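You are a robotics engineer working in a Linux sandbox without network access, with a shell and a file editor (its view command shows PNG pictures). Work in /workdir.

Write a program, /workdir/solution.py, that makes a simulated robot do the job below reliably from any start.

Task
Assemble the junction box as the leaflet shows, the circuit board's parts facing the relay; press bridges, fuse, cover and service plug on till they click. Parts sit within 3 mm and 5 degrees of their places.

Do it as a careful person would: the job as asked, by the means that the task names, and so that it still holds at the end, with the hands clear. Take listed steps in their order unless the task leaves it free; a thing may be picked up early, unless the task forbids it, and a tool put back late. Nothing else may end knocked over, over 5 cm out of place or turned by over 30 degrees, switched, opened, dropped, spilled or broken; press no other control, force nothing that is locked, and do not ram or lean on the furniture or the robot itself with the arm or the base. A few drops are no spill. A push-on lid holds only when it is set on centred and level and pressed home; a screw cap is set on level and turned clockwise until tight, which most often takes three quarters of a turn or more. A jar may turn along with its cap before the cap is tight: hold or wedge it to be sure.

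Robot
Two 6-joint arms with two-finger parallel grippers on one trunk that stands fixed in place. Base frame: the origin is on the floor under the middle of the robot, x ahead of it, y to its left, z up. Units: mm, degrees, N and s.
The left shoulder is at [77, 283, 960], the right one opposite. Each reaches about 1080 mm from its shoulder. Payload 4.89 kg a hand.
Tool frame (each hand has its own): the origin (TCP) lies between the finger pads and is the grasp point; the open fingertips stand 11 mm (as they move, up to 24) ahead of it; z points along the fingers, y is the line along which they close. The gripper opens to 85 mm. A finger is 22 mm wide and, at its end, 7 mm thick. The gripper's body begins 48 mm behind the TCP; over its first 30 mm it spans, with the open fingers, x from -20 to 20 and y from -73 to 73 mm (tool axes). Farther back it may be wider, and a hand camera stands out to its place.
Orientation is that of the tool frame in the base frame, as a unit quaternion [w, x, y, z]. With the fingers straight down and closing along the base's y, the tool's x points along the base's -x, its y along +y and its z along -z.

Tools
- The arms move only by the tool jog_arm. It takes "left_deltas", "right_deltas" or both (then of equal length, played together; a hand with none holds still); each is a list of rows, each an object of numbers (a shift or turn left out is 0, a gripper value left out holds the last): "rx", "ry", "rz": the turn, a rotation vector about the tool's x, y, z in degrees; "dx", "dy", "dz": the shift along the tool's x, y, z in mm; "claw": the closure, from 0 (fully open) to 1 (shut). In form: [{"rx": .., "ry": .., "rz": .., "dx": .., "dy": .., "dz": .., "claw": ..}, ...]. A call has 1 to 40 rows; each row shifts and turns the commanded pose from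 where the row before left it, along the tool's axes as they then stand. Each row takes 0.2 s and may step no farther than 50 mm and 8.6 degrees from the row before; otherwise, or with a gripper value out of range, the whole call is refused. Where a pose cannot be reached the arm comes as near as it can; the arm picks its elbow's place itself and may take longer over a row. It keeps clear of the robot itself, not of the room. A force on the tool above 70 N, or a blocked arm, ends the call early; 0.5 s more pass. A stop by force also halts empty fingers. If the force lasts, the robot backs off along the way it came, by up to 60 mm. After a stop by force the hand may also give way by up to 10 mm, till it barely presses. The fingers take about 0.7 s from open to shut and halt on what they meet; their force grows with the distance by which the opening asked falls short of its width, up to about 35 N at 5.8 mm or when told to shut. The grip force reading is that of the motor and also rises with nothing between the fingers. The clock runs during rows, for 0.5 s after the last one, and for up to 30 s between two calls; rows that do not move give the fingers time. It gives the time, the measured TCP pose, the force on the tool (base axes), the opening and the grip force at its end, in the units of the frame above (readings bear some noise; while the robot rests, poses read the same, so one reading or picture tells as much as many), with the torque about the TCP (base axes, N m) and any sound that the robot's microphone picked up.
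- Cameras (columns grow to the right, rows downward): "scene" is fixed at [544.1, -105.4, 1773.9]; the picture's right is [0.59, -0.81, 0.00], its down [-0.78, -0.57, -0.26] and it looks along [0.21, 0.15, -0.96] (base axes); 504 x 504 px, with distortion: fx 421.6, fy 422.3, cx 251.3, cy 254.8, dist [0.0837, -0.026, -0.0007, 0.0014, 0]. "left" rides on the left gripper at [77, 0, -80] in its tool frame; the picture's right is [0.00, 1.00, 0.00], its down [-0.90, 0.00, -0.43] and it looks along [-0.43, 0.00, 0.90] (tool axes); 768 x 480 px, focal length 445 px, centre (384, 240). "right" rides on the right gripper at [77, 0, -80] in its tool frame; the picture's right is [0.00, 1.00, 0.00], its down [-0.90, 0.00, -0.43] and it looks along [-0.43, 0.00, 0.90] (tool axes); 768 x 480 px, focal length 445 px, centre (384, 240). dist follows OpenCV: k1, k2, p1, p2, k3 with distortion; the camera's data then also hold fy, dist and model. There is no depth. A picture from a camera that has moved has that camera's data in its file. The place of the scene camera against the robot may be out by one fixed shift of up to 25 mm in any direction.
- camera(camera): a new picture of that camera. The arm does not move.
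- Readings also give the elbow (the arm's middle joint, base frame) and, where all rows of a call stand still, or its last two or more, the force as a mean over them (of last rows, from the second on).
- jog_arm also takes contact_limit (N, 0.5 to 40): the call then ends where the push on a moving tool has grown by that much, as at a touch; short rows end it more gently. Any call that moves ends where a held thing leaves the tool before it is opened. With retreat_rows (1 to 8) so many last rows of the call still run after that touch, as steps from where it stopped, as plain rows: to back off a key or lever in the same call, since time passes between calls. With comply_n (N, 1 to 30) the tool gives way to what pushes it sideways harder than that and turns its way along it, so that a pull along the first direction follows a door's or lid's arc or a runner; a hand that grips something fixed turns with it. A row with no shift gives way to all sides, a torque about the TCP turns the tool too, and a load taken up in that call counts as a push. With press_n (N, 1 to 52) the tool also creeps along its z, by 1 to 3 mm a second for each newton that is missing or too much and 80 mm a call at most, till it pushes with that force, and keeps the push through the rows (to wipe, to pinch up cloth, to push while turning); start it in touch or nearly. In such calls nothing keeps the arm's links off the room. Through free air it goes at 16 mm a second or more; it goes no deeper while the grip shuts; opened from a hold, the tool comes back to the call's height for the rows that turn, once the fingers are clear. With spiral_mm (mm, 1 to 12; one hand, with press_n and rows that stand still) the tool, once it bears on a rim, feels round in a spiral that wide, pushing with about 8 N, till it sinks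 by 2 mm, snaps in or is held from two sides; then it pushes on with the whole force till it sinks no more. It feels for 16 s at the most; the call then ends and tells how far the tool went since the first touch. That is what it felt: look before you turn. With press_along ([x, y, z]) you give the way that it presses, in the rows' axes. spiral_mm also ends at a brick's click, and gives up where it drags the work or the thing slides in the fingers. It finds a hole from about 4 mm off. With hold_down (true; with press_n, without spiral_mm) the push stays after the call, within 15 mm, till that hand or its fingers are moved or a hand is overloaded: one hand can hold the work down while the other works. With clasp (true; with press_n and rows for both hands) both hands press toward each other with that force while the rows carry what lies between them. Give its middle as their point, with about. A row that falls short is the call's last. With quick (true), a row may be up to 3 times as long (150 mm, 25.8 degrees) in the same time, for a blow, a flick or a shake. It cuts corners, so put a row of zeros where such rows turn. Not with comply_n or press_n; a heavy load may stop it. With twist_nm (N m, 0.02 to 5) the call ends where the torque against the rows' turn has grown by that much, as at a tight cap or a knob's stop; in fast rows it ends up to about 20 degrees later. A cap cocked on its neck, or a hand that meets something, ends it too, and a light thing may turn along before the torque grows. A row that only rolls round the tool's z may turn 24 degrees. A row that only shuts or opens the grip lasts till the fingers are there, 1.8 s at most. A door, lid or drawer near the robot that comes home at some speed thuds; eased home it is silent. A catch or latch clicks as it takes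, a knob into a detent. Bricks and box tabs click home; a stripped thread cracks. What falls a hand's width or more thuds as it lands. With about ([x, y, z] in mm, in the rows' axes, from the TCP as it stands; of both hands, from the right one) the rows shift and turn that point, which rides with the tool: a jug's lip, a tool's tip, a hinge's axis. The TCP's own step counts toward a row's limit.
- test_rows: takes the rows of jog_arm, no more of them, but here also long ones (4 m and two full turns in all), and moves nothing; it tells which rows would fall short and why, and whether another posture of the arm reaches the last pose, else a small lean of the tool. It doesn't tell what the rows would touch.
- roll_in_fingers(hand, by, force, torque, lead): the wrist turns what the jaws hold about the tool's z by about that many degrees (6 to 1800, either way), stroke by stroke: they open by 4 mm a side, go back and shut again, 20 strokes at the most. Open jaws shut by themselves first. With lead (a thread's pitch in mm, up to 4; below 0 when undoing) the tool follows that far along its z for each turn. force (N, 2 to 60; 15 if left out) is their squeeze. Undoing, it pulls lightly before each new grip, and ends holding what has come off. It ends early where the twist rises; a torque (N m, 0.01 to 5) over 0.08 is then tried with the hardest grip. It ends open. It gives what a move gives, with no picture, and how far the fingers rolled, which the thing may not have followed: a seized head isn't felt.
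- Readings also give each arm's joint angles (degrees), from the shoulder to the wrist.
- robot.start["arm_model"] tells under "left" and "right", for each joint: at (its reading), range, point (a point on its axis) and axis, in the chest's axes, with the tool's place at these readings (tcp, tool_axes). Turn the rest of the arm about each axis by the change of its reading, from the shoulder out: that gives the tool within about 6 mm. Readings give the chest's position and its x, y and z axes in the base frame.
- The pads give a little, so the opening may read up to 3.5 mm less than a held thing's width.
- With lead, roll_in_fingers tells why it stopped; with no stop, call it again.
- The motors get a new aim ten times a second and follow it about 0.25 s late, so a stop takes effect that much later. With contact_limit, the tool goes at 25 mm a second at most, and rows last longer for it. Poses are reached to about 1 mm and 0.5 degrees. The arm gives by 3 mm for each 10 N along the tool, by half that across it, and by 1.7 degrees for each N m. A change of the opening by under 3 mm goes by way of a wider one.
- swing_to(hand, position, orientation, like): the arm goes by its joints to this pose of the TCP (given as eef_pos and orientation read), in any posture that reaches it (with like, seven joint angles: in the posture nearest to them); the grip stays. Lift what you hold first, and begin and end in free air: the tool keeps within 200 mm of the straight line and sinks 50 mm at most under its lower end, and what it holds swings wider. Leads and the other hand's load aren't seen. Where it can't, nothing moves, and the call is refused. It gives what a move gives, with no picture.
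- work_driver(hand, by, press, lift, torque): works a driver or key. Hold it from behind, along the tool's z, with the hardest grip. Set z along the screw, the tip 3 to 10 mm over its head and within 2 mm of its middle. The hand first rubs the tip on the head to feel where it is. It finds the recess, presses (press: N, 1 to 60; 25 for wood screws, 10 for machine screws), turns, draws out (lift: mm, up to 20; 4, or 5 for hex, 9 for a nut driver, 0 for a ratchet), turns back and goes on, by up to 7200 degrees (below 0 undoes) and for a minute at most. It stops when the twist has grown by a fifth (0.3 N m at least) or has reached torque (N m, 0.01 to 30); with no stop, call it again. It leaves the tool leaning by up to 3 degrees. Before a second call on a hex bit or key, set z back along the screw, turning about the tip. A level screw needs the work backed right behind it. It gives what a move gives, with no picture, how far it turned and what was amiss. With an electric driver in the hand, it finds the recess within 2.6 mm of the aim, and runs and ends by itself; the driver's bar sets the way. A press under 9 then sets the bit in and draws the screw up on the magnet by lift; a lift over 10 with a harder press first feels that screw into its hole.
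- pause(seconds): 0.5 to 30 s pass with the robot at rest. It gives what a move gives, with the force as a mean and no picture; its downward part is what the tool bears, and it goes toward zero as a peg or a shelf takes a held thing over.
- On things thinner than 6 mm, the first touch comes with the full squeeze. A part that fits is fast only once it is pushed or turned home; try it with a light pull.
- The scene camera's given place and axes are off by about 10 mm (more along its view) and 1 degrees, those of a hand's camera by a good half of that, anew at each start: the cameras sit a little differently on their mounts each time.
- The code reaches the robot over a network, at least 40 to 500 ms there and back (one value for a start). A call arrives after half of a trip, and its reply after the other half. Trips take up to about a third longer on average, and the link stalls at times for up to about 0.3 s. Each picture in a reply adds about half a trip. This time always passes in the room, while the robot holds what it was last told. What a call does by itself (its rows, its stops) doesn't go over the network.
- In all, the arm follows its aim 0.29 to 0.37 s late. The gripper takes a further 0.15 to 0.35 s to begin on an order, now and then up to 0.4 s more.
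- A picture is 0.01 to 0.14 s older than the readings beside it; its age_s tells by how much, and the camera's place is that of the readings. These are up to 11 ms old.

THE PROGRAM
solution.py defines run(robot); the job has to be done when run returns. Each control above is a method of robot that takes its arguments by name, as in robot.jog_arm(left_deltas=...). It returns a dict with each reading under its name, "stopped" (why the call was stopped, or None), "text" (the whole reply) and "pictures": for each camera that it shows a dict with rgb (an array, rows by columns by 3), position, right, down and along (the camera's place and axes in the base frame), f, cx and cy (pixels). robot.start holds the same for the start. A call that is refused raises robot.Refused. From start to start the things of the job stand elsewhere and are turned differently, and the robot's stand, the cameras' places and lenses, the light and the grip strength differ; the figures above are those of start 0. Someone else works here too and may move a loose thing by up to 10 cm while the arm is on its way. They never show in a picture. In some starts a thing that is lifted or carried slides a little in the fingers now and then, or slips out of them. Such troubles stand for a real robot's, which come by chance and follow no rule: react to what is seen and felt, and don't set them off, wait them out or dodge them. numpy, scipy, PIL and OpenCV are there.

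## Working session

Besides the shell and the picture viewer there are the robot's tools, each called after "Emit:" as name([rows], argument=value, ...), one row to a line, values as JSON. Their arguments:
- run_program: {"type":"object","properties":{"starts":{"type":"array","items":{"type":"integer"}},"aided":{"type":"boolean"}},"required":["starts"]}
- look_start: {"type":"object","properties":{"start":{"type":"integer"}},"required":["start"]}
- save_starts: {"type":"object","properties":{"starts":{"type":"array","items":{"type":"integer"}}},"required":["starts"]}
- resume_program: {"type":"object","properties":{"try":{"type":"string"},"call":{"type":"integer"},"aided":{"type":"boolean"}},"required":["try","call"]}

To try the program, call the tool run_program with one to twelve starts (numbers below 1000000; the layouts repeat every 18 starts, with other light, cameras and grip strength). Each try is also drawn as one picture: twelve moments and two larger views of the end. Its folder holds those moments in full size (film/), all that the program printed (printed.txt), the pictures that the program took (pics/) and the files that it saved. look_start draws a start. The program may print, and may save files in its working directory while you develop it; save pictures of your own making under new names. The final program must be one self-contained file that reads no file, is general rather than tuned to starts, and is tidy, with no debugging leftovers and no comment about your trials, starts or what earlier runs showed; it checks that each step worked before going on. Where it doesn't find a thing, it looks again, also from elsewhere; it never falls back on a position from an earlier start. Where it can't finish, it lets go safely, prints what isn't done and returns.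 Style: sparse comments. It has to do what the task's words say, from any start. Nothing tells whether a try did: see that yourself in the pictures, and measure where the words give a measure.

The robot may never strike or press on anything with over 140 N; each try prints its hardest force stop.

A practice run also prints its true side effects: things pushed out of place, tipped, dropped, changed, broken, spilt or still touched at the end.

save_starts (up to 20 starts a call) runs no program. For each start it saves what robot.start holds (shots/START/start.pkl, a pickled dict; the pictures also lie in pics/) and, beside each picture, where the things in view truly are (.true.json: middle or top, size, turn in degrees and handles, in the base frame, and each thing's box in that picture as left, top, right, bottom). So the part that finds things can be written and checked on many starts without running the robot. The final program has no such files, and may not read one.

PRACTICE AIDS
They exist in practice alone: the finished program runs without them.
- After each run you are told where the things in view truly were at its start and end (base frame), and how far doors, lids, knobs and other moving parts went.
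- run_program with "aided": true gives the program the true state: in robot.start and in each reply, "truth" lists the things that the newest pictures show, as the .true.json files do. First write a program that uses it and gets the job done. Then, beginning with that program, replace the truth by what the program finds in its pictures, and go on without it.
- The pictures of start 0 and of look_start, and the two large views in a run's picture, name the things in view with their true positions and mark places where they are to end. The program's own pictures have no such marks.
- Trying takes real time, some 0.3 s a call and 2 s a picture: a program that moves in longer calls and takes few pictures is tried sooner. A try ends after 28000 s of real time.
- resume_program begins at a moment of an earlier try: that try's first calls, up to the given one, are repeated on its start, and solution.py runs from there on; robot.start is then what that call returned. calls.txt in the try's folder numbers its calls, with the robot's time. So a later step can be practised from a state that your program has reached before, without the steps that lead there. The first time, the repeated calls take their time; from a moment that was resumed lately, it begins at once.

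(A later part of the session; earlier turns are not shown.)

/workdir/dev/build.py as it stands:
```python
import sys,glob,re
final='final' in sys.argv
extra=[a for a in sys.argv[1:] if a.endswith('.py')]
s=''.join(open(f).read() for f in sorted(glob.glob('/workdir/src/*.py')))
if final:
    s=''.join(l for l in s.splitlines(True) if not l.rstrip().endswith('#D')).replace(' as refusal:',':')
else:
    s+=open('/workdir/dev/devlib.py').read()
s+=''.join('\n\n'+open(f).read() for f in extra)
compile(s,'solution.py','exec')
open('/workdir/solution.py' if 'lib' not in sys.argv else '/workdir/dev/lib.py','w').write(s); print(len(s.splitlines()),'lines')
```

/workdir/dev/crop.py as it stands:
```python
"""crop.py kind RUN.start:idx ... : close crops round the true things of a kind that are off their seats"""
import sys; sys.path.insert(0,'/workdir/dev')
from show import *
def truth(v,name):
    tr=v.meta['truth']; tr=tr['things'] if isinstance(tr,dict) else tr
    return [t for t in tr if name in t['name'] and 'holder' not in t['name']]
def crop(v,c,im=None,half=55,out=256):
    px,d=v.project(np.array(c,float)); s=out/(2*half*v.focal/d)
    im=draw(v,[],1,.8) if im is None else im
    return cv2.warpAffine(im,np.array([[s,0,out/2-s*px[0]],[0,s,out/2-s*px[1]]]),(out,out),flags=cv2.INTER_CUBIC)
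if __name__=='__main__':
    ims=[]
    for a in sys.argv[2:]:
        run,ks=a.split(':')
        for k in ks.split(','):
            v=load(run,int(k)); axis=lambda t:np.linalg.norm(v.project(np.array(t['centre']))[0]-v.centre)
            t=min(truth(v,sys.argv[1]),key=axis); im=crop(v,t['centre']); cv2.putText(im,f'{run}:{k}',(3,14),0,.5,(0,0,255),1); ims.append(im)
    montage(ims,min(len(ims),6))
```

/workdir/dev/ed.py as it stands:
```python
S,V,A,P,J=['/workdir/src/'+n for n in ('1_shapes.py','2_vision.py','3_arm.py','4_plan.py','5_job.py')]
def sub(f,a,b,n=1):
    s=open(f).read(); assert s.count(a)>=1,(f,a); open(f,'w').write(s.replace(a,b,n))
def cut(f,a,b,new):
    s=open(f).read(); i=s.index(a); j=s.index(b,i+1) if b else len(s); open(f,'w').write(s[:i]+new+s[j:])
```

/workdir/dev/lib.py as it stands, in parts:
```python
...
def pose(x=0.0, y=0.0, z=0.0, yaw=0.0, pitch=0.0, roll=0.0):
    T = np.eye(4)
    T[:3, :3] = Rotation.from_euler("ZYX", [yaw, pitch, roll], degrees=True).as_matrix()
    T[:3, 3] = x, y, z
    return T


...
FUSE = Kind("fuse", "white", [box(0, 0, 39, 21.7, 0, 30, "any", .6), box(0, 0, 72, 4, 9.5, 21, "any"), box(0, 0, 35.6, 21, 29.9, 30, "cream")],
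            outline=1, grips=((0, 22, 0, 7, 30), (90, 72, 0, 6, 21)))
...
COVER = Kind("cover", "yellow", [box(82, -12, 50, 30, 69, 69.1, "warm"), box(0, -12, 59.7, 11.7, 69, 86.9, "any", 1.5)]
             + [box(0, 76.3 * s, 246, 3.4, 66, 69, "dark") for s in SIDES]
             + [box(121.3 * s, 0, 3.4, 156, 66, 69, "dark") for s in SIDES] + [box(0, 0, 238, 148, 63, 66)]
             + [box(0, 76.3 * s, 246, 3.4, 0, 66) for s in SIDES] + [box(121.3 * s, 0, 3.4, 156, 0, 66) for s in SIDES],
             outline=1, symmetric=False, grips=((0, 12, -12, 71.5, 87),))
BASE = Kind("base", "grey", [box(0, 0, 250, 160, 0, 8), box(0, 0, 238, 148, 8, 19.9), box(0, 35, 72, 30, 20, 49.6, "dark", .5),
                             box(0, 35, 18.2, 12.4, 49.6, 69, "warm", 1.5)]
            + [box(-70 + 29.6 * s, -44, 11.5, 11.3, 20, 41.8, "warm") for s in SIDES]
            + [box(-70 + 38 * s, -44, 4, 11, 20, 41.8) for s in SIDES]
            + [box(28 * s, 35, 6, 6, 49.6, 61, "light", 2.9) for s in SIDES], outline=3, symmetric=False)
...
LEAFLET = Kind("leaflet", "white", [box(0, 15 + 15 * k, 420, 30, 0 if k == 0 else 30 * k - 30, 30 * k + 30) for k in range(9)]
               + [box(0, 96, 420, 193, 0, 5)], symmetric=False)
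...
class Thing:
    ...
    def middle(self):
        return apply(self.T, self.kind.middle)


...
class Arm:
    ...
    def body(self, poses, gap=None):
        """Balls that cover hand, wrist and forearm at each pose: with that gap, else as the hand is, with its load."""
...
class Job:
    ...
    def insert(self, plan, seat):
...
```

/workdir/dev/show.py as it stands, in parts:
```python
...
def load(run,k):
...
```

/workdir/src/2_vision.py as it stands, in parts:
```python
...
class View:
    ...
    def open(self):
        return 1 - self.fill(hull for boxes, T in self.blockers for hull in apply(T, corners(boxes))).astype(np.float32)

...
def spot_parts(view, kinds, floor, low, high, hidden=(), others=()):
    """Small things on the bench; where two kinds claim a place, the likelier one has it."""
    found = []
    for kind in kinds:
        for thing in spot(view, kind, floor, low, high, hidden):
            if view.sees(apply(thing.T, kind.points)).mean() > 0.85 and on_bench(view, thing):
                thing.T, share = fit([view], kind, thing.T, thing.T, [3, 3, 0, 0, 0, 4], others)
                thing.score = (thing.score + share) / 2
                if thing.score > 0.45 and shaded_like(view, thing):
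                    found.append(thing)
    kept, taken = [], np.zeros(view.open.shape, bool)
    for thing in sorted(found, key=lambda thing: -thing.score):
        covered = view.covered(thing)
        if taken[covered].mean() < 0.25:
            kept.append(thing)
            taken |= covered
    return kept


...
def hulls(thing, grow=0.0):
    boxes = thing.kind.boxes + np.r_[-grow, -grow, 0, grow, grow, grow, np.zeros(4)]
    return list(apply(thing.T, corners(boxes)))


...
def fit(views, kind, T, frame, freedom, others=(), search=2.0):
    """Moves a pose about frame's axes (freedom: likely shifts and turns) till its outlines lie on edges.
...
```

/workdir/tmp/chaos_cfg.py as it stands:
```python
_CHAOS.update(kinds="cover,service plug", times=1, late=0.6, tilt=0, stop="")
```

```bash
cd /workdir && cat dev/t_find.py | head -50; cat > tmp/e1.py <<'E'
from ed import *
sub(V,'''                thing.T, share = fit([view], kind, thing.T, thing.T, [3, 3, 0, 0, 0, 4], others)
''','''                # A bright blade of the fuse may have been taken for a part of its body.
                starts = [thing.T @ pose(x) for x in ((0, 10, -10) if kind is FUSE else (0,))]
                thing.T, share = max((fit([view], kind, T, T, [3, 3, 0, 0, 0, 4], others) for T in starts), key=lambda found: found[1])
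''')
E
cat > tmp/fz2.py <<'E'
import sys; sys.path.insert(0,'/workdir/dev')
from crop import *
import glob
bad=n=fp=0
for run in ['31.112','30.103','30.100','30.104','30.107','30.108','30.110','31.114']:
    meta=pickle.load(open(glob.glob(f"/workdir/runs/0{run.split('.')[0]}_start{run.split('.')[1]}")[0]+'/meta.pkl','rb'))
    for k in range(20,min(80,len(meta))):
        m=meta[k]
        if m['held'] or not m['things'] or not any(t[0]=='fuse' for t in m['things']): continue
        v=load(run,k); tr=truth(v,'fuse')
        if not tr or tr[0]['tilt']>3 or tr[0]['centre'][2]>760: continue
        c=np.array(tr[0]['centre'])
        hidden=[h for t in v.things if t.kind in (BASE,COVER,LEAFLET) for h in hulls(t,3)]
        f=spot_parts(v,[FUSE],m['floor'],c[:2]-190,c[:2]+190,hidden)
        for t in f:
            e=norm(t.middle[:2]-c[:2]); n+=e<30; bad+=3.5<e<30; fp+=e>30
            if e>3.5: print(run,k,round(e,1),round(t.score,2))
print(n,bad,fp)
E
python3 dev/build.py lib; time python3 tmp/fz2.py; PYTHONPATH=dev python3 tmp/e1.py; python3 dev/build.py lib; time python3 tmp/fz2.py
```

```text
"""t_find.py [v] kind:RUN.start:i-j ..."""
import sys,time,io; sys.path.insert(0,'/workdir/dev')
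from crop import *
import lib; ims=[]
for a in sys.argv[1:]:
    if a=='v': continue
    lib._STATE['log']=sys.stdout if 'v' in sys.argv else io.StringIO()
    name,run,ks=a.split(':'); kind=next(k for n,k in KINDS.items() if name in n); i,j=map(int,ks.split('-'))
    V=[load(run,k) for k in range(i,j+1)]; known=V[-1].things; floor=V[0].meta['floor']
    v=V[0]; near=v.eye+v.T[:3,2]*(floor+25-v.eye[2])/v.T[2,2]
    t=time.time(); b=Bench(); b.floor,b.loose,b.outline=floor,known,bench_outline([load(run,k) for k in range(8)],floor,*REACH); h=Hunt(V,kind,b,*((near[:2]-170,near[:2]+170) if len(V)<8 else REACH))
    T=[t for v in V for t in truth(v,kind.name) if not any(k.kind is kind and norm(k.middle-t['centre'])<8 for k in known)][:1] or [dict(centre=near,tilt=-1,yaw=0)]; T=T[0]
    print(a,'mass %.2f'%h.mass.max(),end=' ')
    if len(V)==8: print([(p-T['centre'][:2]).round().tolist() for p in islice(h.likely_places(),4)],end='')
    elif th:=h.find([]):
        print('err',(th.middle-T['centre']).round(1),'tilt',round(np.degrees(np.arccos(th.T[2,2]))),'/',T['tilt'],'score %.2f'%th.score,'%.1fs'%(time.time()-t),end='')
        for v in V[:3]: ims.append(crop(v,T['centre'],draw(v,[(th,(0,255,0))],1,.8),max(55,kind.radius*1.2)))
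    print()
if ims: montage(ims,6)
2163 lines
31.112 50 9.0 0.63
31.112 72 10.4 0.7
30.103 42 12.6 0.67
30.103 47 10.4 0.56
30.103 66 11.3 0.74
30.103 67 4.5 0.65
30.103 74 11.2 0.7
30.103 75 9.7 0.64
30.100 45 8.6 0.62
30.104 56 12.7 0.5
30.107 43 11.3 0.73
30.110 55 9.1 0.59
42 12 0
2165 lines
30.110 30 33.0 0.45
42 0 1
real	0m25.032s
user	0m29.903s
sys	0m1.429s

real	0m24.692s
user	0m33.793s
sys	0m0.936s
```

```bash
cd /workdir && python3 dev/build.py final && wc solution.py && python3 dev/names.py; python3 -m pyflakes solution.py 2>&1 | head; awk 'length>140' solution.py | wc -l; awk 'length>150{print length": "$0}' solution.py; grep -n "reply = " solution.py; grep -n "#" solution.py | grep -v "# ---" | cut -c1-170
```

```text
2047 lines
  2047  13439 107173 solution.py
unused local area in patches
unused local least in blobs
unused local most in blobs
unused local middles in blobs
unused local areas in blobs
unused local side in spot_leaflet
unused local slope in spot_leaflet
unused local floor in bench_outline
unused local high in bench_outline
unused local span in spot_cover
unused local likeness in spot_base
unused local thing in on_bench
unused local angles in on_bench
unused local views in board_way_round
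unused local T in board_way_round
unused local half in board_way_round
unused local lines in right_way_up
unused local x in misses
unused local T in misses
unused local tip in finger_boxes
unused local gap in hand_balls
unused local finger in hand_balls
unused local forearm in body
unused local but in shapes
unused local opening in make_plan
unused local readings in __init__
unused local slack in calibrate
unused local mounts in misses
unused local base in misses
unused local view in hiding_base
unused local known in search
unused local T in lift
unused local down in follow_slide
unused local reply in insert
unused local reply in prop_up
unused local reply in press
unused run
stored only set()
python3.13: No module named pyflakes
14
157:         votes = (np.maximum(votes - 0.8, 0) * (self.depths(rows) < 0) * (bench.inland(grid[:, :, 0]) > -10).repeat(grid.shape[2], 1)).reshape(grid.shape[:3])
165:         turns = Rotation.from_quat(chance.normal(size=(count, 4)) * np.tile([[0, 0, 1, 1], [.1, .1, 1, 1], [0, 0, 1, 1], [1, 1, 1, 1]], (count // 4, 1))).as_matrix()
156:             add(pose(x, y, (tip + top) / 2, turn), tilt, width, (top - tip) / 2 / np.cos(np.radians(tilt)), abs(tilt) + 2 * (tilt < 0) + 25 * rank + abs(x))
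1090:        reply = self.follow(poses + 3 * [start], **({"contact_limit": 3} if self.load else {}))
1102:            reply = self.hear(self.robot.swing_to(hand=self.side, position=goal[:3, 3].tolist(), orientation=[w, x, y, z],
1107:            reply = self.creep(goal, 3)
1114:        reply = self.follow(self.line(start, goal, np.arange(1, count + 1) / count), **({"contact_limit": limit} if limit else {}))
1133:        reply = self.robot.camera(camera=self.side)
1775:        reply = arm.creep(poses[np.argmax(self.bench.rooms(arm, poses) > 8)], 4, 12)
1883:            reply = arm.creep(tool(-3, aside), 1.5, 10)
1894:                reply = arm.creep(tool(-16, aside), 1.5, limit)
1912:            reply = arm.creep(seated @ shifted(tool, y=y - tool[1, 3]), 1, limit)
1927:                reply = arm.creep(shifted(tool, z=-20), 1.5, 40)
80:# The way in which red, green and blue change from the surroundings into a box.
114:    outline: int = 9        # so many of the first boxes show the colour
116:    grips: tuple = ()       # (turn of the closing line from y, width, y, foot and top of the faces to hold)
181:# Middles of the white lettering on the base: K1, K2, F1, K3, R1.
190:    blur: float = 0.0       # how far off the pose may be
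191:    views: tuple = ()       # pictures that show it as it lies now
202:    T: np.ndarray           # on the base
203:    entry: float            # the height over the seat at which the part is first guided
466:                # A bright blade of the fuse may have been taken for a part of its body.
534:    # An outline against another box of the same tint does not show.
552:    # At the edge of a coloured box the hue changes too, which it does not between its faces.
706:# Marks on the long sides that tell top from bottom: their hue in red, green and blue, and lines (text, half length, foot, top).
782:        # The room beyond the bench is as grey as these, and so are the base and glare on the cover, where only contrast tells.
964:    T: np.ndarray           # in the tool's frame
965:    seen: np.ndarray        # the same, as the hand's camera makes it out
966:    gap: float              # of the fingers, when they took it
967:    opening: float          # to let go of it
968:    depth: float            # how far they then have to draw back
970:    doubtful: bool = False  # it is no longer held as it was taken, and how is not known
990:        self.aim = self.T       # the commanded pose
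994:        self.failures = Counter()   # of each grip
1155:        self.outline = None     # corners of its top, anticlockwise
1158:        self.fitted = {}        # seat: the Thing in it
1285:    # A lattice of poses: along the straight line, on many levels, and drawn in toward the shoulder.
1327:    T: np.ndarray           # the tool's pose on the part
1330:    depth: float            # how far the fingertips pass the part's nearest point
1331:    rest: np.ndarray        # how the part is set down from this grip
1360:        # For a board that lies flat: by its connector, or by two edges where they are raised; or by any edge that stands up.
1373:        # For a part on its side or on its head: grips that turn it a quarter upward, and ones that only move it into the open.
1390:    seated: np.ndarray = None       # the part's pose on the base, if it goes straight there
1391:    staged: np.ndarray = None       # else its pose on the bench; with neither it goes to the other hand
1483:MOST_STEPS = 24  # for one seat
1484:SLOT = 3.6      # the width of the board's slot
1485:SAG = 30.0      # how much lower a load may hang when its hold is in doubt
1495:        self.missing = []       # (kind, where it was last known to be)
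1760:        # The fingers centre the part and square it up.
```

```bash
cd /workdir && sed -n 1,330p src/2_vision.py
```

```text
# ---------------------------------------------------------------- pictures

class View:
    """A picture with its camera; mount corrects the camera's given pose."""

    def __init__(self, picture, mount=None):
        self.raw = picture["rgb"]
        u, _, v = np.linalg.svd(np.stack([picture["right"], picture["down"], picture["along"]], 1))
        self.given = np.eye(4)
        self.given[:3, :3], self.given[:3, 3] = u @ v, picture["position"]
        self.T = self.given if mount is None else self.given @ mount
        self.focal = picture["f"]
        self.centre = np.array([picture["cx"], picture["cy"]], float) - 0.5
        self.size = np.array(self.raw.shape[1::-1])
        self.blockers = []

    @cached_property
    def rgb(self):
        return self.raw.astype(np.float32)

    @property
    def eye(self):
        return self.T[:3, 3]

    def project(self, points, T=None):
        seen = apply(inv(self.T if T is None else T), points)
        depth = np.maximum(seen[..., 2], 1.0)
        return np.clip(seen[..., :2] / depth[..., None], -5, 5) * self.focal + self.centre, depth

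    def sample(self, image, pixels):
        return cv2.remap(image, pixels.astype(np.float32), None, cv2.INTER_LINEAR, borderMode=cv2.BORDER_CONSTANT)

    def drop(self, points, z):
        """Where points appear on the level z."""
        return self.eye[:2] + (points[..., :2] - self.eye[:2]) * ((self.eye[2] - z) / np.maximum(self.eye[2] - points[..., 2:], 5))

    def sees(self, points, border=4, others=()):
        pixels, _ = self.project(points)
        seen = ((pixels > border) & (pixels < self.size - 1 - border)).all(1)
        for boxes, T in [*self.blockers, *others]:
            back = inv(T)
            seen &= ~crossed(boxes, apply(back, points), apply(back, self.eye)).any(1)
        return seen

    @cached_property
    def open(self):
        return 1 - self.fill(hull for boxes, T in self.blockers for hull in apply(T, corners(boxes))).astype(np.float32)

    @cached_property
    def tones(self):
        """Redness, blueness and lightness, against those of the bench."""
        logs = np.log(cv2.GaussianBlur(self.rgb, (0, 0), 0.7) + 4)
        tones = np.dstack([logs[..., 0] - logs[..., 1], logs[..., 2] - logs[..., 1], logs.mean(2)])
        small = cv2.resize(tones, None, fx=0.25, fy=0.25, interpolation=cv2.INTER_AREA)
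        cool = small[..., 1] - small[..., 0]
        lit = (self.open[2::4, 2::4] > 0) & (small[..., 2] > 3.9)
        levels = np.arange(-0.2, 0.7, 0.01)
        shares = np.array([np.mean(np.exp(-0.5 * ((cool[lit] - level) / 0.025) ** 2)) for level in levels])
        peaks = [k for k in range(1, len(levels) - 1) if shares[k - 1] <= shares[k] > max(shares[k + 1], 0.06)]
        bench = lit & (abs(cool - levels[peaks[-1] if peaks else shares.argmax()]) < 0.07)
        usual = np.median(small[bench], 0)
        weight = (bench & (abs(small[..., 2] - usual[2]) < 0.4)).astype(np.float32)[..., None]
        local = (cv2.GaussianBlur(small * weight, (0, 0), 14) + 0.02 * usual) / (cv2.GaussianBlur(weight, (0, 0), 14)[..., None] + 0.02)
        return tones - cv2.resize(local, tuple(self.size))

    def mask(self, colour):
        red, blue, light = np.moveaxis(self.tones, 2, 0)
        cool = blue - red
        plain = (cool < -0.09) & (cool > -0.5)
        return {"bench": lambda: (abs(cool) < 0.09) & (abs(light) < 0.45),
                "grey": lambda: (plain & (light < -0.05)) | (light < -0.7) | (red > 0.4),
                "black": lambda: plain | ((light < -0.8) & (abs(cool + 0.1) < 0.3)) | ((light < -1.4) & (abs(cool) < 0.6)),
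                "white": lambda: (cool < -0.14) & (cool > -0.5) & (light > -0.35),
                "orange": lambda: (red > 0.42 - 0.25 * np.clip(light * 3, 0, 1)) & (blue < -0.3) & (red > -0.42 * blue),
                "gold": lambda: (red > 0.1) & (red < 0.5) & (blue < -0.45) & (red < -0.6 * blue),
                "yellow": lambda: (red > 0.05) & (red < 0.36) & (blue < -0.4) & (light > -0.3),
                "blue": lambda: (cool > 0.08) & (blue > 0.085),
                "green": lambda: (red < -0.15) & (blue < -0.08),
                "navy": lambda: ((cool > 0.12) & (blue > 0.085)) | ((red < -0.15) & (blue < -0.08)) | (light < -0.9),
                }[colour]().astype(np.float32)

    def fill(self, hulls):
        mask = np.zeros(self.rgb.shape[:2], np.uint8)
        for hull in hulls:
            cv2.fillConvexPoly(mask, cv2.convexHull(np.round(self.project(hull)[0]).astype(np.int32)), 1)
        return mask

    def covered(self, thing):
        """The pixels that a thing covers."""
        return self.fill(apply(thing.T, corners(thing.kind.boxes[:thing.kind.outline]))) * self.open > 0


class Chart:
    """A view laid out on a level, with rows along y and columns along x."""

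    def __init__(self, view, z, low, high, cell):
        self.view, self.z, self.low, self.cell = view, z, np.array(low, float), cell
        x, y = np.meshgrid(np.arange(low[0], high[0], cell), np.arange(low[1], high[1], cell))
        self.pixels = view.project(np.dstack([x, y, np.full_like(x, z)]))[0]
        self.open = view.sample(view.open, self.pixels)

    def lay(self, image):
        return self.view.sample(image, self.pixels)

    def paint(self, canvas, hulls, value, origin=None, grow=0.0):
        for hull in hulls:
            cells = (self.view.drop(hull, self.z) - (self.low if origin is None else origin)) / self.cell
            polygon = cv2.convexHull(np.round(np.clip(cells, -3000, 3000) * 16).astype(np.int32))
            cv2.fillConvexPoly(canvas, polygon, value, shift=4)
            if grow:
                cv2.polylines(canvas, [polygon], True, value, max(1, int(2 * grow / self.cell)), shift=4)
        return canvas

    def match(self, mask, hulls_at, at, yaws, reach, rim):
        """The best (score, xy, yaw) of a silhouette near a place: filled inside, empty around."""
        best = (-1.0, at, 0.0)
        span = max(norm(self.view.drop(np.vstack(hulls_at(at, yaw)), self.z) - at, axis=1).max() for yaw in yaws[::3])
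        half, slack = int((min(span, 700) + rim) / self.cell) + 2, int(reach / self.cell) + 1
        col, row = np.round((at - self.low) / self.cell).astype(int)
        at = self.low + self.cell * np.array([col, row])
        side = (2 * (half + slack) + 1,) * 2
        move = np.float32([[1, 0, half + slack - col], [0, 1, half + slack - row]])
        inside, known = (cv2.warpAffine(a, move, side, flags=cv2.INTER_NEAREST) for a in (mask * self.open, self.open))
        inside += 0.4 * (1 - known)
        disc = cv2.getStructuringElement(cv2.MORPH_ELLIPSE, (2 * max(1, round(rim / self.cell)) + 1,) * 2)
        for yaw in yaws:
            shape = self.paint(np.zeros((2 * half + 1,) * 2, np.float32), hulls_at(at, yaw), 1.0, at - half * self.cell)
            ring = cv2.dilate(shape, disc) - shape
            scores = cv2.matchTemplate(inside, shape / shape.sum() - ring / max(ring.sum(), 1), cv2.TM_CCORR)
            _, score, _, cell = cv2.minMaxLoc(scores)
            if score > best[0]:
                best = (score, at + (np.array(cell) - slack) * self.cell, yaw)
        return best

    def blobs(self, mask, least, most):
        count, _, stats, middles = cv2.connectedComponentsWithStats((mask * self.open > 0.5).astype(np.uint8))
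        areas = stats[:, cv2.CC_STAT_AREA] * self.cell ** 2
        return [(self.low + middles[k] * self.cell, stats[k, 2:4].max() * self.cell)
                for k in range(1, count) if least < areas[k] < most]


def spot(view, kind, floor, low, high, hidden=(), rest=np.eye(4)):
    """Things of a kind that stand on the level floor between two corners, best first."""
    shape = apply(rest, corners(kind.boxes[:kind.outline]))
    extent = np.ptp(shape.reshape(-1, 3), axis=0)
    middle = (shape.min((0, 1)) + shape.max((0, 1))) / 2
    large = extent.max() > 150
    cell = 3.0 if large else float(np.clip((view.eye[2] - floor) / view.focal * 1.2, 0.8, 1.6))
    chart = Chart(view, floor + (15 if large else middle[2]), low, high, cell)
    mask = chart.lay(view.mask(kind.colour))
    chart.paint(mask, hidden, 0.0, grow=4)

    def placed(xy, yaw):
        return pose(*xy, floor, yaw) @ pose(-middle[0], -middle[1]) @ rest

    def hulls_at(xy, yaw):
        return apply(pose(*xy, floor, yaw), shape - [middle[0], middle[1], 0])

    area = extent[0] * max(extent[1], 6)
    whole = rest[2, 2] < 0.9
    found = []
    opened = cv2.morphologyEx(mask, cv2.MORPH_OPEN, np.ones((5, 5) if large else (2, 2), np.uint8))
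    for at, span in chart.blobs(opened, 0.25 * area, 9 * area + 4000):
        rim = 12 if large else 5
        reach = max(12.0, (span - extent[:2].min()) / 2)
        for _ in range(1 if large or span < extent.max() * 1.7 else 2):
            _, xy, yaw = chart.match(mask, hulls_at, at, np.arange(0, 360 if whole else 180, 10), reach, rim)
            score, xy, yaw = chart.match(mask, hulls_at, xy, yaw + np.arange(-8, 9, 2), 3 * cell, rim)
            if score > 0.3:
                found.append(Thing(kind, placed(xy, yaw), score))
                chart.paint(mask, hulls_at(xy, yaw), 0.0)
    return sorted(found, key=lambda thing: -thing.score)


def spot_leaflet(view, floor, low, high):
    """The white sheet that leans back from the bench, with bench along its foot and lower sides."""
    chart = Chart(view, floor, low - 300, high + 300, 4.0)
    white, bench = (chart.lay(cv2.GaussianBlur(view.mask(colour), (0, 0), 1.5)) for colour in ("white", "bench"))
    foot, side, slope = np.linspace(-195, 195, 12), np.linspace(15, 130, 5), np.array([0, 0.45, 0.89])
    sheet = np.array([[x, 0, 0] + up * slope for x in foot for up in (8, 60)] + [[s * 202, 0, 0] + up * slope for s in SIDES for up in side])
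    around = np.array([[x, -12, 0] for x in foot] + [[s * 226, 0, 0] + up * slope for s in SIDES for up in side])
    best = (0.0, None)
    for step, yaws in ((12, np.arange(-130, -49, 4)), (3, np.arange(-4, 5))):
        if best[1] is not None:
            low, high, yaws = best[1][:2, 3] - 15, best[1][:2, 3] + 15, yaws + yaw_of(best[1])
        x, y = (a.ravel() for a in np.meshgrid(np.arange(low[0], high[0], step), np.arange(low[1], high[1], step)))
        for yaw in yaws:
            def seen(image, points):
                points = np.c_[x, y, 0 * x][:, None] + apply(pose(z=floor, yaw=yaw), points)
                return view.sample(image, (view.drop(points, floor) - chart.low) / chart.cell).mean(1)
            scores = seen(white, sheet) * (seen(bench, around) + 1 - seen(white, around)) / 2
            if scores.max() > best[0]:
                best = (scores.max(), pose(x[scores.argmax()], y[scores.argmax()], floor, yaw))
    return [Thing(LEAFLET, best[1], best[0], 8.0)] if best[0] > 0.5 else []


def bench_outline(views, floor, low, high):
    """The corners of the bench's top, as far as the pictures show it."""
    charts = [Chart(view, floor, low, high, 5.0) for view in views]
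    shown = sum(chart.lay(chart.view.mask("bench")) * chart.open for chart in charts)
    top = (shown > 0.5 * sum(chart.open for chart in charts) + 0.1).astype(np.uint8)
    _, labels, stats, _ = cv2.connectedComponentsWithStats(cv2.morphologyEx(top, cv2.MORPH_OPEN, np.ones((5, 5), np.uint8)))
    return low + 5.0 * cv2.convexHull(cv2.findNonZero(np.uint8(labels == 1 + stats[1:, cv2.CC_STAT_AREA].argmax())))[:, 0]


def spot_cover(view, floor, low, high, hidden=()):
    """A yellow label with the cover's dark rim round it."""
    chart = Chart(view, floor + 69, low, high, 1.5)
    mask = chart.paint(chart.lay(view.mask("yellow")), hidden, 0.0)
    grey = chart.lay(view.rgb.mean(2))
    dark = np.clip(cv2.morphologyEx(grey, cv2.MORPH_BLACKHAT, np.ones((7, 7), np.uint8)) / (grey + 20) * 4, 0, 1)
    dark = cv2.GaussianBlur(cv2.dilate(np.where(chart.open > 0.9, dark, np.float32(0.3)), np.ones((3, 3), np.uint8)), (0, 0), 1)
    rim = np.array([[x, 76 * s] for x in np.linspace(-115, 115, 24) for s in SIDES]
                   + [[121 * s, y] for y in np.linspace(-70, 70, 15) for s in SIDES]) - [82, -12]
    label = np.array(list(product((-23, -12, 0, 12, 23), (-13, 13))))
    found = []
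    for at, span in chart.blobs(cv2.morphologyEx(mask, cv2.MORPH_CLOSE, np.ones((7, 7), np.uint8)), 500, 2400):
        starts = at + np.array(list(product(np.arange(-9, 10, 1.5), repeat=2)))
        best = (0.0, None)
        for yaw, scale in product(np.arange(0, 360, 1.5), (0.97, 1.0, 1.03)):
            turn = pose(yaw=yaw)[:2, :2].T * scale
            dim, lit = (view.sample(image, (starts[:, None] + points @ turn - chart.low) / chart.cell).mean(1)
                        for image, points in ((dark, rim), (mask, label)))
            scores = dim * (0.4 + 0.6 * lit)
            if scores.max() > best[0]:
                best = (scores.max(), pose(*starts[scores.argmax()], floor, yaw) @ pose(-82, 12))
        if best[0] > 0.33:
            found.append(Thing(COVER, best[1], best[0]))
    return sorted(found, key=lambda thing: -thing.score)[:1]


def spot_base(view, floor, low, high, hidden=()):
    """The grey plate, turned so that the tower and the copper lie where they belong."""
    tower = [[x, y, 50] for x in (-20, -15, 15, 20) for y in (28, 42)]
    copper = [[0, 35, 65], [-100, -44, 35], [-40, -44, 35]]
    warm = cv2.dilate((view.tones[..., 0] > 0.35).astype(np.float32), np.ones((21, 21), np.uint8))

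    def likeness(T):
        return sum(view.sample(image, view.project(apply(T, points))[0][None]).mean()
                   for image, points in ((-view.tones[..., 2], tower), (2 * warm, copper)))

    return [Thing(BASE, max((base.T, base.T @ pose(yaw=180)), key=likeness), base.score)
            for base in spot(view, BASE, floor, low, high, hidden)[:1] if base.score > 0.5]


def spot_parts(view, kinds, floor, low, high, hidden=(), others=()):
    """Small things on the bench; where two kinds claim a place, the likelier one has it."""
    found = []
    for kind in kinds:
        for thing in spot(view, kind, floor, low, high, hidden):
            if view.sees(apply(thing.T, kind.points)).mean() > 0.85 and on_bench(view, thing):
                # A bright blade of the fuse may have been taken for a part of its body.
                starts = [thing.T @ pose(x) for x in ((0, 10, -10) if kind is FUSE else (0,))]
                thing.T, share = max((fit([view], kind, T, T, [3, 3, 0, 0, 0, 4], others) for T in starts), key=lambda found: found[1])
                thing.score = (thing.score + share) / 2
                if thing.score > 0.45 and shaded_like(view, thing):
                    found.append(thing)
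    kept, taken = [], np.zeros(view.open.shape, bool)
    for thing in sorted(found, key=lambda thing: -thing.score):
        covered = view.covered(thing)
        if taken[covered].mean() < 0.25:
            kept.append(thing)
            taken |= covered
    return kept


def shaded_like(view, thing):
    """Tells apart the kinds that share a hue."""
    red, blue, light = view.tones[view.covered(thing)].T
    if thing.kind is CONTACTOR:
        return np.mean(light < -0.6) > 0.12
    if thing.kind is FUSE:
        return np.mean(light < -0.6) < 0.08 and np.mean(light > 0.1) > 0.25
    green = np.mean((red < -0.15) & (blue < -0.08))
    if thing.kind is RELAY:
        return green < 0.03 and np.mean(light > -0.55) > 0.25
    return thing.kind is not HOLDER or green > 0.02


def hulls(thing, grow=0.0):
    boxes = thing.kind.boxes + np.r_[-grow, -grow, 0, grow, grow, grow, np.zeros(4)]
    return list(apply(thing.T, corners(boxes)))


def on_bench(view, thing):
    """Whether bench shows round a thing."""
    angles = np.linspace(0, 2 * np.pi, 24, endpoint=False)
    ring = np.vstack([thing.middle + (thing.kind.radius + out) * np.c_[np.cos(angles), np.sin(angles), 0 * angles] for out in (8, 25)])
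    ring = ring[view.sees(ring)]
    return len(ring) > 8 and view.sample(view.mask("bench"), view.project(ring)[0][None]).mean() > 0.25


# ---------------------------------------------------------------- fitting outlines to edges

def outline_points(view, boxes, T, others):
    """Points on the visible outlines of a shape's boxes, with their outward normals in the picture."""
    found = []
    for k, b in enumerate(boxes):
        if np.isnan(b[7]):
            continue
        core = b[:3] + b[6] + CORNERS * (b[3:6] - b[:3] - 2 * b[6])
        pixels, _ = view.project(apply(T, core))
        hull = cv2.convexHull(pixels.astype(np.float32), returnPoints=False)[:, 0]
        for i, j in zip(hull, np.roll(hull, -1)):
            along = pixels[j] - pixels[i]
            length = norm(along)
            count = int(np.clip((length - 4) / 4, 1, 45))
            if length > 3:
                normal = np.array([along[1], -along[0]]) / length
                normal *= np.sign(normal @ (pixels[i] - pixels.mean(0)))
                share = (2 + (np.arange(count)[:, None] + 0.5) * (length - 4) / count) / length
                found.append(np.c_[core[i] + share * (core[j] - core[i]), np.tile([*normal, k], (count, 1))])
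    found = np.vstack(found + [np.zeros((0, 6))])
    points, normals, owner = found[:, :3], found[:, 3:5], found[:, 5].astype(int)
    eye = apply(inv(T), view.eye)
    hit = crossed(boxes, points, eye, 0.3 + 2 * boxes[owner, 6:7])
    hit[np.arange(len(owner)), owner] = False
    seen = ~hit.any(1) & view.sees(apply(T, points), 6, others)

    # An outline against another box of the same tint does not show.
    pixels, depth = view.project(apply(T, points))
    beside = pixels + normals * (2 + boxes[owner, 6] * view.focal / depth)[:, None]
    rays = apply(inv(T) @ view.T, np.c_[(beside - view.centre) / view.focal, np.ones(len(owner))] * 2000)
    same = (boxes[owner, None, 7:] == boxes[None, :, 7:]).all(2)
    seen &= ~(crossed(boxes, rays, eye) & same).any(1)
    return points[seen], normals[seen], boxes[owner[seen]]
```

```bash
cd /workdir && sed -n '330,494p' src/2_vision.py; sed -n '/^def relief/,/def flat/p' src/2_vision.py;  sed -n '/def best/,$p' src/2_vision.py | tail -22; grep -n "spot(\|spot_parts(" src/*.py; awk 'length>140{print FILENAME":"FNR": "length}' src/*.py
```

```text
def edge_strengths(view, pixels, normals, tints, reach):
    """Steps along each normal, and how strongly the colour changes there as the box's tint asks."""
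    steps = np.arange(-reach - 3, reach + 3.01, 0.5)
    lines = pixels[:, None] + steps[:, None] * normals[:, None]
    side = normals[:, None, ::-1] * [-1.5, 1.5]
    profile = sum(view.sample(view.rgb, lines + k * side) for k in (-1, 0, 1)) / 3
    change = profile[:, 4:-6] - profile[:, 6:-4]
    strength = np.where(tints.any(1)[:, None], (change * tints[:, None]).sum(2), norm(change, axis=2))

    # At the edge of a coloured box the hue changes too, which it does not between its faces.
    hues = tints - tints.mean(1, keepdims=True)
    hue = (np.log(profile + 6) * hues[:, None]).sum(2)
    turn = np.clip((hue[:, :-10] - hue[:, 10:]) / 0.2, 0.15, 1)
    return steps[5:-5], np.maximum(strength, 0) * np.where(norm(hues, axis=1, keepdims=True) > 0.1, turn, 1)


def nearest_edges(steps, strength):
    before, here, after = strength[:, :-2], strength[:, 1:-1], strength[:, 2:]
    merit = here * ((here >= before) & (here > after)) * np.exp(-0.5 * (steps[1:-1] / steps[-2]) ** 2)
    best = np.arange(len(strength)), merit.argmax(1)
    bend = np.minimum(before[best] - 2 * here[best] + after[best], -1e-6)
    return steps[1:-1][best[1]] + np.clip(0.25 * (before[best] - after[best]) / bend, -0.3, 0.3), merit[best]


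def fit(views, kind, T, frame, freedom, others=(), search=2.0):
    """Moves a pose about frame's axes (freedom: likely shifts and turns) till its outlines lie on edges.

    It first searches that many times as far as is likely. Gives the pose and the share of the outline found."""
    freedom = np.array(freedom, float)
    basis = np.eye(6)[freedom > 0] * freedom[freedom > 0, None]
    inner = inv(frame) @ T
    x = np.zeros(len(basis))

    def placed(x):
        return frame @ screw(x @ basis) @ inner

    def across(view, points, normals, owners, T):
        pixels, depth = view.project(apply(T, points))
        return pixels + normals * (owners[:, 6] * view.focal / depth)[:, None]

    def edges(span, reach):
        T, nudged = placed(x), [placed(x + 0.01 * step) for step in np.eye(len(x))]
        found = []
        for view in views:
            outline = outline_points(view, kind.boxes, T, others)
            if len(outline[1]):
                pixels = across(view, *outline, T)
                slopes = np.stack([((across(view, *outline, N) - pixels) * outline[1]).sum(1) / 0.01 for N in nudged], 1)
                found.append((view, pixels, outline[1], outline[2][:, 7:], slopes))
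        if sum(len(sight[1]) for sight in found) < 12:
            return None
        slopes = np.vstack([sight[4] for sight in found])
        reach = min(reach + int(span * abs(slopes).sum(1).max()), 60)
        profiles = [edge_strengths(*sight[:4], reach) for sight in found]
        return slopes, profiles[0][0], np.vstack([profile[1] for profile in profiles])

    for span in (search, search / 4) if search else ():
        if not (seen := edges(span, 2)):
            return T, 0.0
        slopes, steps, strength = seen
        tries = np.array(list(product(np.linspace(-span, span, int(6000 ** (1 / len(x))) // 2 * 2 + 1), repeat=len(x))))
        coarse = np.median(abs(slopes).sum(1)) * (tries[1, -1] - tries[0, -1])
        evidence = cv2.dilate(np.clip((strength - 2) / 8, 0, 1).astype(np.float32), np.ones((1, 2 * int(coarse / 2 + 1) + 1), np.uint8))
        evidence = cv2.GaussianBlur(evidence, (9, 1), 1.5)
        columns = np.clip(np.round(2 * (tries @ slopes.T - steps[0])).astype(int), 0, len(steps) - 1)
        scores = evidence[np.arange(len(slopes)), columns].mean(1) - 0.004 * ((x + tries) ** 2).sum(1)
        x = x + tries[scores.argmax()]

    share = 0.0
    for reach in (3, 2, 2):
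        if not (seen := edges(0, reach)):
            return T, 0.0
        slopes, (offsets, merit) = seen[0], nearest_edges(*seen[1:])
        sharp = np.clip((merit - 2) / 8, 0, 1)
        step = np.zeros(len(x))
        for scale in (reach, reach / 2, reach / 3, reach / 4, reach / 4):
            weights = sharp / (1 + ((offsets - slopes @ step) / scale) ** 2)
            step = np.linalg.solve((slopes.T * weights) @ slopes + 2 * np.eye(len(x)), (slopes.T * weights) @ offsets - 2 * x)
        x = x + step
        share = float(np.mean((abs(offsets - slopes @ step) < 1.1) & (sharp > 0.3)))
    return placed(x), share


def level_evidence(view, kind, T, others=()):
    """The share of a shape's outline that lies on edges, counting most the edges that tell its height."""
    points, normals, owners = outline_points(view, kind.boxes, T, others)
    if len(points) < 8:
        return 0.0
    pixels, depth = view.project(apply(T, points))
    telling = abs(((view.project(apply(shifted(T, z=1), points))[0] - pixels) * normals).sum(1)) ** 2 + 0.002
    pixels += normals * (owners[:, 6] * view.focal / depth)[:, None]
    offsets, merit = nearest_edges(*edge_strengths(view, pixels, normals, owners[:, 7:], 3))
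    return np.average(np.clip((merit - 2) / 10, 0, 1) * np.exp(-0.5 * (offsets / 1.5) ** 2), weights=telling)


def letters_due(view, T, others=()):
    """Which letters of a base at T should show."""
    frames = LETTERS[:, None] + [[x, y, 0.3] for x in (-7.5, 0, 7.5) for y in (-5, 5)]
    seen = view.sees(apply(T, frames.reshape(-1, 3)), 3, [(BASE.boxes[2:], T), *others])
    return np.flatnonzero(seen.reshape(len(LETTERS), -1).all(1))


def read_letters(view, T, others=(), slack=5.0):
    """The pixel middles of the base's lettering near where the pose T puts it."""
    found = {}
    grey = view.rgb.mean(2)
    x, y = np.meshgrid(np.arange(-7 - slack, 7 + slack, 0.25), np.arange(-5 - slack, 5 + slack, 0.25))
    for k in letters_due(view, T, others):
        middle = LETTERS[k]
        pixels, _ = view.project(apply(T, middle + np.dstack([x, y, 0 * x])))
        patch = view.sample(grey, pixels)
        lift = cv2.morphologyEx(patch, cv2.MORPH_TOPHAT, np.ones((17, 17), np.uint8))
        lift[view.sample(view.tones[..., 0], pixels) > 0.4] = 0
        ground = np.median(patch)
        if lift.max() < max(25, 0.25 * ground):
            continue
        ink = ((lift > 0.5 * lift.max()) & (patch > ground + 0.35 * lift.max())).astype(np.uint8)
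        count, labels, stats, _ = cv2.connectedComponentsWithStats(cv2.dilate(ink, np.ones((5, 11), np.uint8)))
        for label in range(1, count):
            width, height = (stats[label, 2] - 10) / 4, (stats[label, 3] - 4) / 4
            if 8.5 < width < 13.5 and 5 < height < 8.8:
                weight = np.maximum(patch - np.median(patch[(labels == label) & (ink == 0)]) - 0.25 * lift.max(), 0) * (labels == label)
                spot = middle + [(weight * x).sum() / weight.sum(), (weight * y).sum() / weight.sum(), 0]
                found[k] = view.project(apply(T, spot))[0]
    return found


def base_by_letters(view, T, others, slack, spread, least):
    """The base's pose, if at least so many letters are read and agree; spread is its likely error in mm."""
    letters = read_letters(view, T, others, slack)

    def misses(x):
        pixels, depth = view.project(apply(T @ pose(x[0], x[1], 0, x[2]), LETTERS[list(letters)]))
        return (pixels - list(letters.values())) * depth[:, None] / view.focal

    while len(letters) >= least:
        x = least_squares(lambda x: np.r_[misses(x).ravel() / 0.3, x / [1, 1, 0.4] / spread], np.zeros(3)).x
        worst = norm(misses(x), axis=1)
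        if worst.max() < 1.2:
            return T @ pose(x[0], x[1], 0, x[2])
        del letters[list(letters)[worst.argmax()]]
    return None


def tells_of(view, thing):
    """Whether a picture can tell how a part sits: the board has to show its face."""
    return thing.kind is not BOARD or unit(thing.middle - view.eye) @ thing.T[:3, 1] > 0.25


def connector_shown(view, T, others):
    """How much of the white connector of a board at T shows."""
    points = apply(T, [*product((-23, -16, -9), (-6.9,), (23, 26, 29)), *product((-23, -16, -9), (-5.5, -3.5), (20.3, 31))])
    return np.mean(view.sample(view.mask("white"), view.project(points)[0][None])[0] * view.sees(points, others=[(BOARD.boxes[:1], T), *others]))


def board_way_round(views, T, others):
    """Of the four ways in which the board can fill its outline, the one that its connector shows, if any."""
    half = BOARD.size[2] / 2
    ways = [T @ pose(z=half, yaw=yaw, pitch=pitch) @ pose(z=-half) for yaw, pitch in product((0, 180), repeat=2)]
    shown = [max(connector_shown(view, way, others) for view in views) for way in ways]
    log("   way round", np.array(shown))  #D
    return ways[np.argmax(shown)] if max(shown) > sorted(shown)[-2] + 0.18 else None


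def relief(floor, low, high, known):
    """How high the known things stand between two corners, by the millimetre; all are drawn a little slim."""
    layers = [(hull[:, 2].max(), hull[:, 2].max(), hull) for thing in known for hull in hulls(thing)]
    layers += [(floor + 20, floor + 8, apply(thing.T @ seat.T, corners(seat.kind.boxes)[0])) for thing in known for seat in SEATS
               if thing.kind is BASE and not seat.clicks]
    heights = np.full(np.int32(high - low)[::-1], floor, np.float32)
    for _, height, hull in sorted(layers, key=lambda layer: layer[0]):
        cv2.fillConvexPoly(heights, cv2.convexHull(np.int32(hull[:, :2] - low)), height)
    return cv2.erode(heights, np.ones((5, 5), np.uint8))


class Hunt:
    """The search for a part in any pose between two corners."""

    def __init__(self, views, kind, bench, low, high):
        floor, known = bench.floor, bench.things
        self.views, self.kind, self.known = views, kind, known
        self.signs = [strays(view, kind, floor, known) for view in views]
        self.corner, self.relief = low - 200, relief(floor, low - 200, high + 200, known)
        self.middle = kind.patches[0].mean(0)
        cell = max(3.5, np.max(high - low) / 200)
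        grid = np.stack(np.meshgrid(*(np.arange(a, b, cell) for a, b in zip([*low, floor + 1], [*high, floor + 150]))), -1)
        rows = grid.reshape(len(grid), -1, 3)
        votes = sum(view.sample(cv2.GaussianBlur(signs[..., 0], (0, 0), cell / 3 * view.focal / (view.eye[2] - floor)), view.project(rows)[0])
                    for view, signs in zip(views, self.signs))
        votes = (np.maximum(votes - 0.8, 0) * (self.depths(rows) < 0) * (bench.inland(grid[:, :, 0]) > -10).repeat(grid.shape[2], 1)).reshape(grid.shape[:3])
        mass = gaussian_filter(votes, np.sort(np.ptp(kind.patches[0], axis=0))[1] / 3 / cell, mode="constant").max(2)
        self.places, self.mass = grid[:, :, 0].reshape(-1, 3), mass.ravel()
        for base in (thing for thing in known if thing.kind is BASE and kind is CONTACTOR):
            self.mass += 0.5 * (distance(BASE.boxes[:1], apply(inv(base.T), self.places)) < 5)

    def rule_out(self, place, radius):
        self.mass[norm(self.places[:, :2] - place[:2], axis=1) < radius] = 0

    def likely_places(self):
        while self.mass.max() > 0.03:
            yield (place := self.places[self.mass.argmax(), :2])
            self.rule_out(place, 130)

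    def find(self, guesses):
        """The part, if it shows well enough; where one place proves false, the next is tried."""
        for _ in range(3):
            if self.mass.max() > 0.03:
                thing = self.best(guesses)
                if thing.score > 0.42:
                    return thing
                self.rule_out(thing.middle, 60)
        return None

    def depths(self, points):
        return self.views[0].sample(self.relief, points[..., :2] - self.corner) - points[..., 2]

    def rate(self, poses, blur):
        """How much of the stray colour each pose covers and how little else, in square millimetres; and its whole area."""
        middles, areas, marks = self.kind.patches
        points, areas = ride(poses, middles), areas @ poses[:, :3, :3].transpose(0, 2, 1)
        total = whole = 0
        for view, signs in zip(self.views, self.signs):
            facing = np.maximum(areas @ unit(view.eye - poses[:, :3, 3])[..., None], 0)[..., 0] * (1 + 2 * marks)
            seen = view.sample(cv2.GaussianBlur(signs, (0, 0), blur), view.project(points)[0])
            total, whole = total + (facing * np.where(marks, seen[..., 1], seen[..., 0])).sum(1), whole + facing.sum(1)
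        return total, whole

    def placed(self, turns, middles):
        """Poses that are let down till they touch."""
        poses = np.tile(np.eye(4), (len(turns), 1, 1))
        poses[:, :3, :3], poses[:, :3, 3] = turns, middles - turns @ self.middle
        poses[:, 2, 3] += self.depths(ride(poses, self.kind.skin)).max(1)
        return poses

    def wobble(self, T):
        """By how much the part's middle would sink if it tipped."""
        tips = np.vstack([angle * np.eye(3) for angle in (0, 10, -10, 25, -25, 45, -45)])
        turns = T[:3, :3] @ Rotation.from_rotvec(tips, degrees=True).as_matrix()
        heights = ride(self.placed(turns, apply(T, self.middle)), self.middle[None])[:, 0, 2]
        return heights[0] - heights.min()

    def flat(self, T):
    def best(self, guesses):
        """The likeliest pose, by colour, by edges and by what can bear it."""
        kind, poses, found = self.kind, [], []
        for T in (T for rough in self.rough_poses() for T in (rough, self.flat(rough))):
            twins = [T, T @ pose(yaw=180)] if kind.symmetric else [T]
            if len(poses) < 12 and all(max(apart(twin, other)) > 12 for twin in twins for other in poses):
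                poses.append(T)
        area = self.rate(poses[0][None], 1)[1][0]
        others = [(thing.kind.boxes, thing.T) for thing in self.known if thing.kind is not COVER]
        for k, T in enumerate([*guesses, *poses]):
            for freedom in (2.0, 1.0):
                T, share = fit(self.views, kind, T, T @ pose(*self.middle), [freedom] * 3 + [freedom * 100 / (kind.radius + 10)] * 3, others)
            gap = abs(self.depths(ride(T[None], kind.skin)).max())
            unlikely = (np.clip(gap - 1, 0, 5) + np.clip(self.wobble(T) - 0.5, 0, 2)) * (k >= len(guesses))
            cover = self.rate(T[None], 1)[0][0] / area
            found.append(Thing(kind, T, (share + cover) / 2 - 0.02 * unlikely + 0.04 * T[2, 2]))
            log("      maybe", found[-1].middle.round(1), brief(T)[3:], "share", share, "cover", cover, "gap", gap, "score", found[-1].score)  #D
        return max(found, key=lambda thing: thing.score)
src/2_vision.py:144:def spot(view, kind, floor, low, high, hidden=(), rest=np.eye(4)):
src/2_vision.py:245:            for base in spot(view, BASE, floor, low, high, hidden)[:1] if base.score > 0.5]
src/2_vision.py:248:def spot_parts(view, kinds, floor, low, high, hidden=(), others=()):
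src/2_vision.py:252:        for thing in spot(view, kind, floor, low, high, hidden):
src/4_plan.py:118:        seen = spot_parts(view, kinds, self.floor, low, high, hidden)
src/1_shapes.py:155: 143
src/2_vision.py:182: 141
src/2_vision.py:483: 145
src/2_vision.py:552: 141
src/2_vision.py:576: 149
src/2_vision.py:610: 142
src/2_vision.py:612: 157
src/2_vision.py:681: 165
src/2_vision.py:699: 141
src/2_vision.py:704: 145
src/4_plan.py:223: 156
src/4_plan.py:241: 148
src/4_plan.py:278: 142
src/5_job.py:118: 142
src/5_job.py:176: 144
src/5_job.py:402: 161
src/5_job.py:452: 143
```

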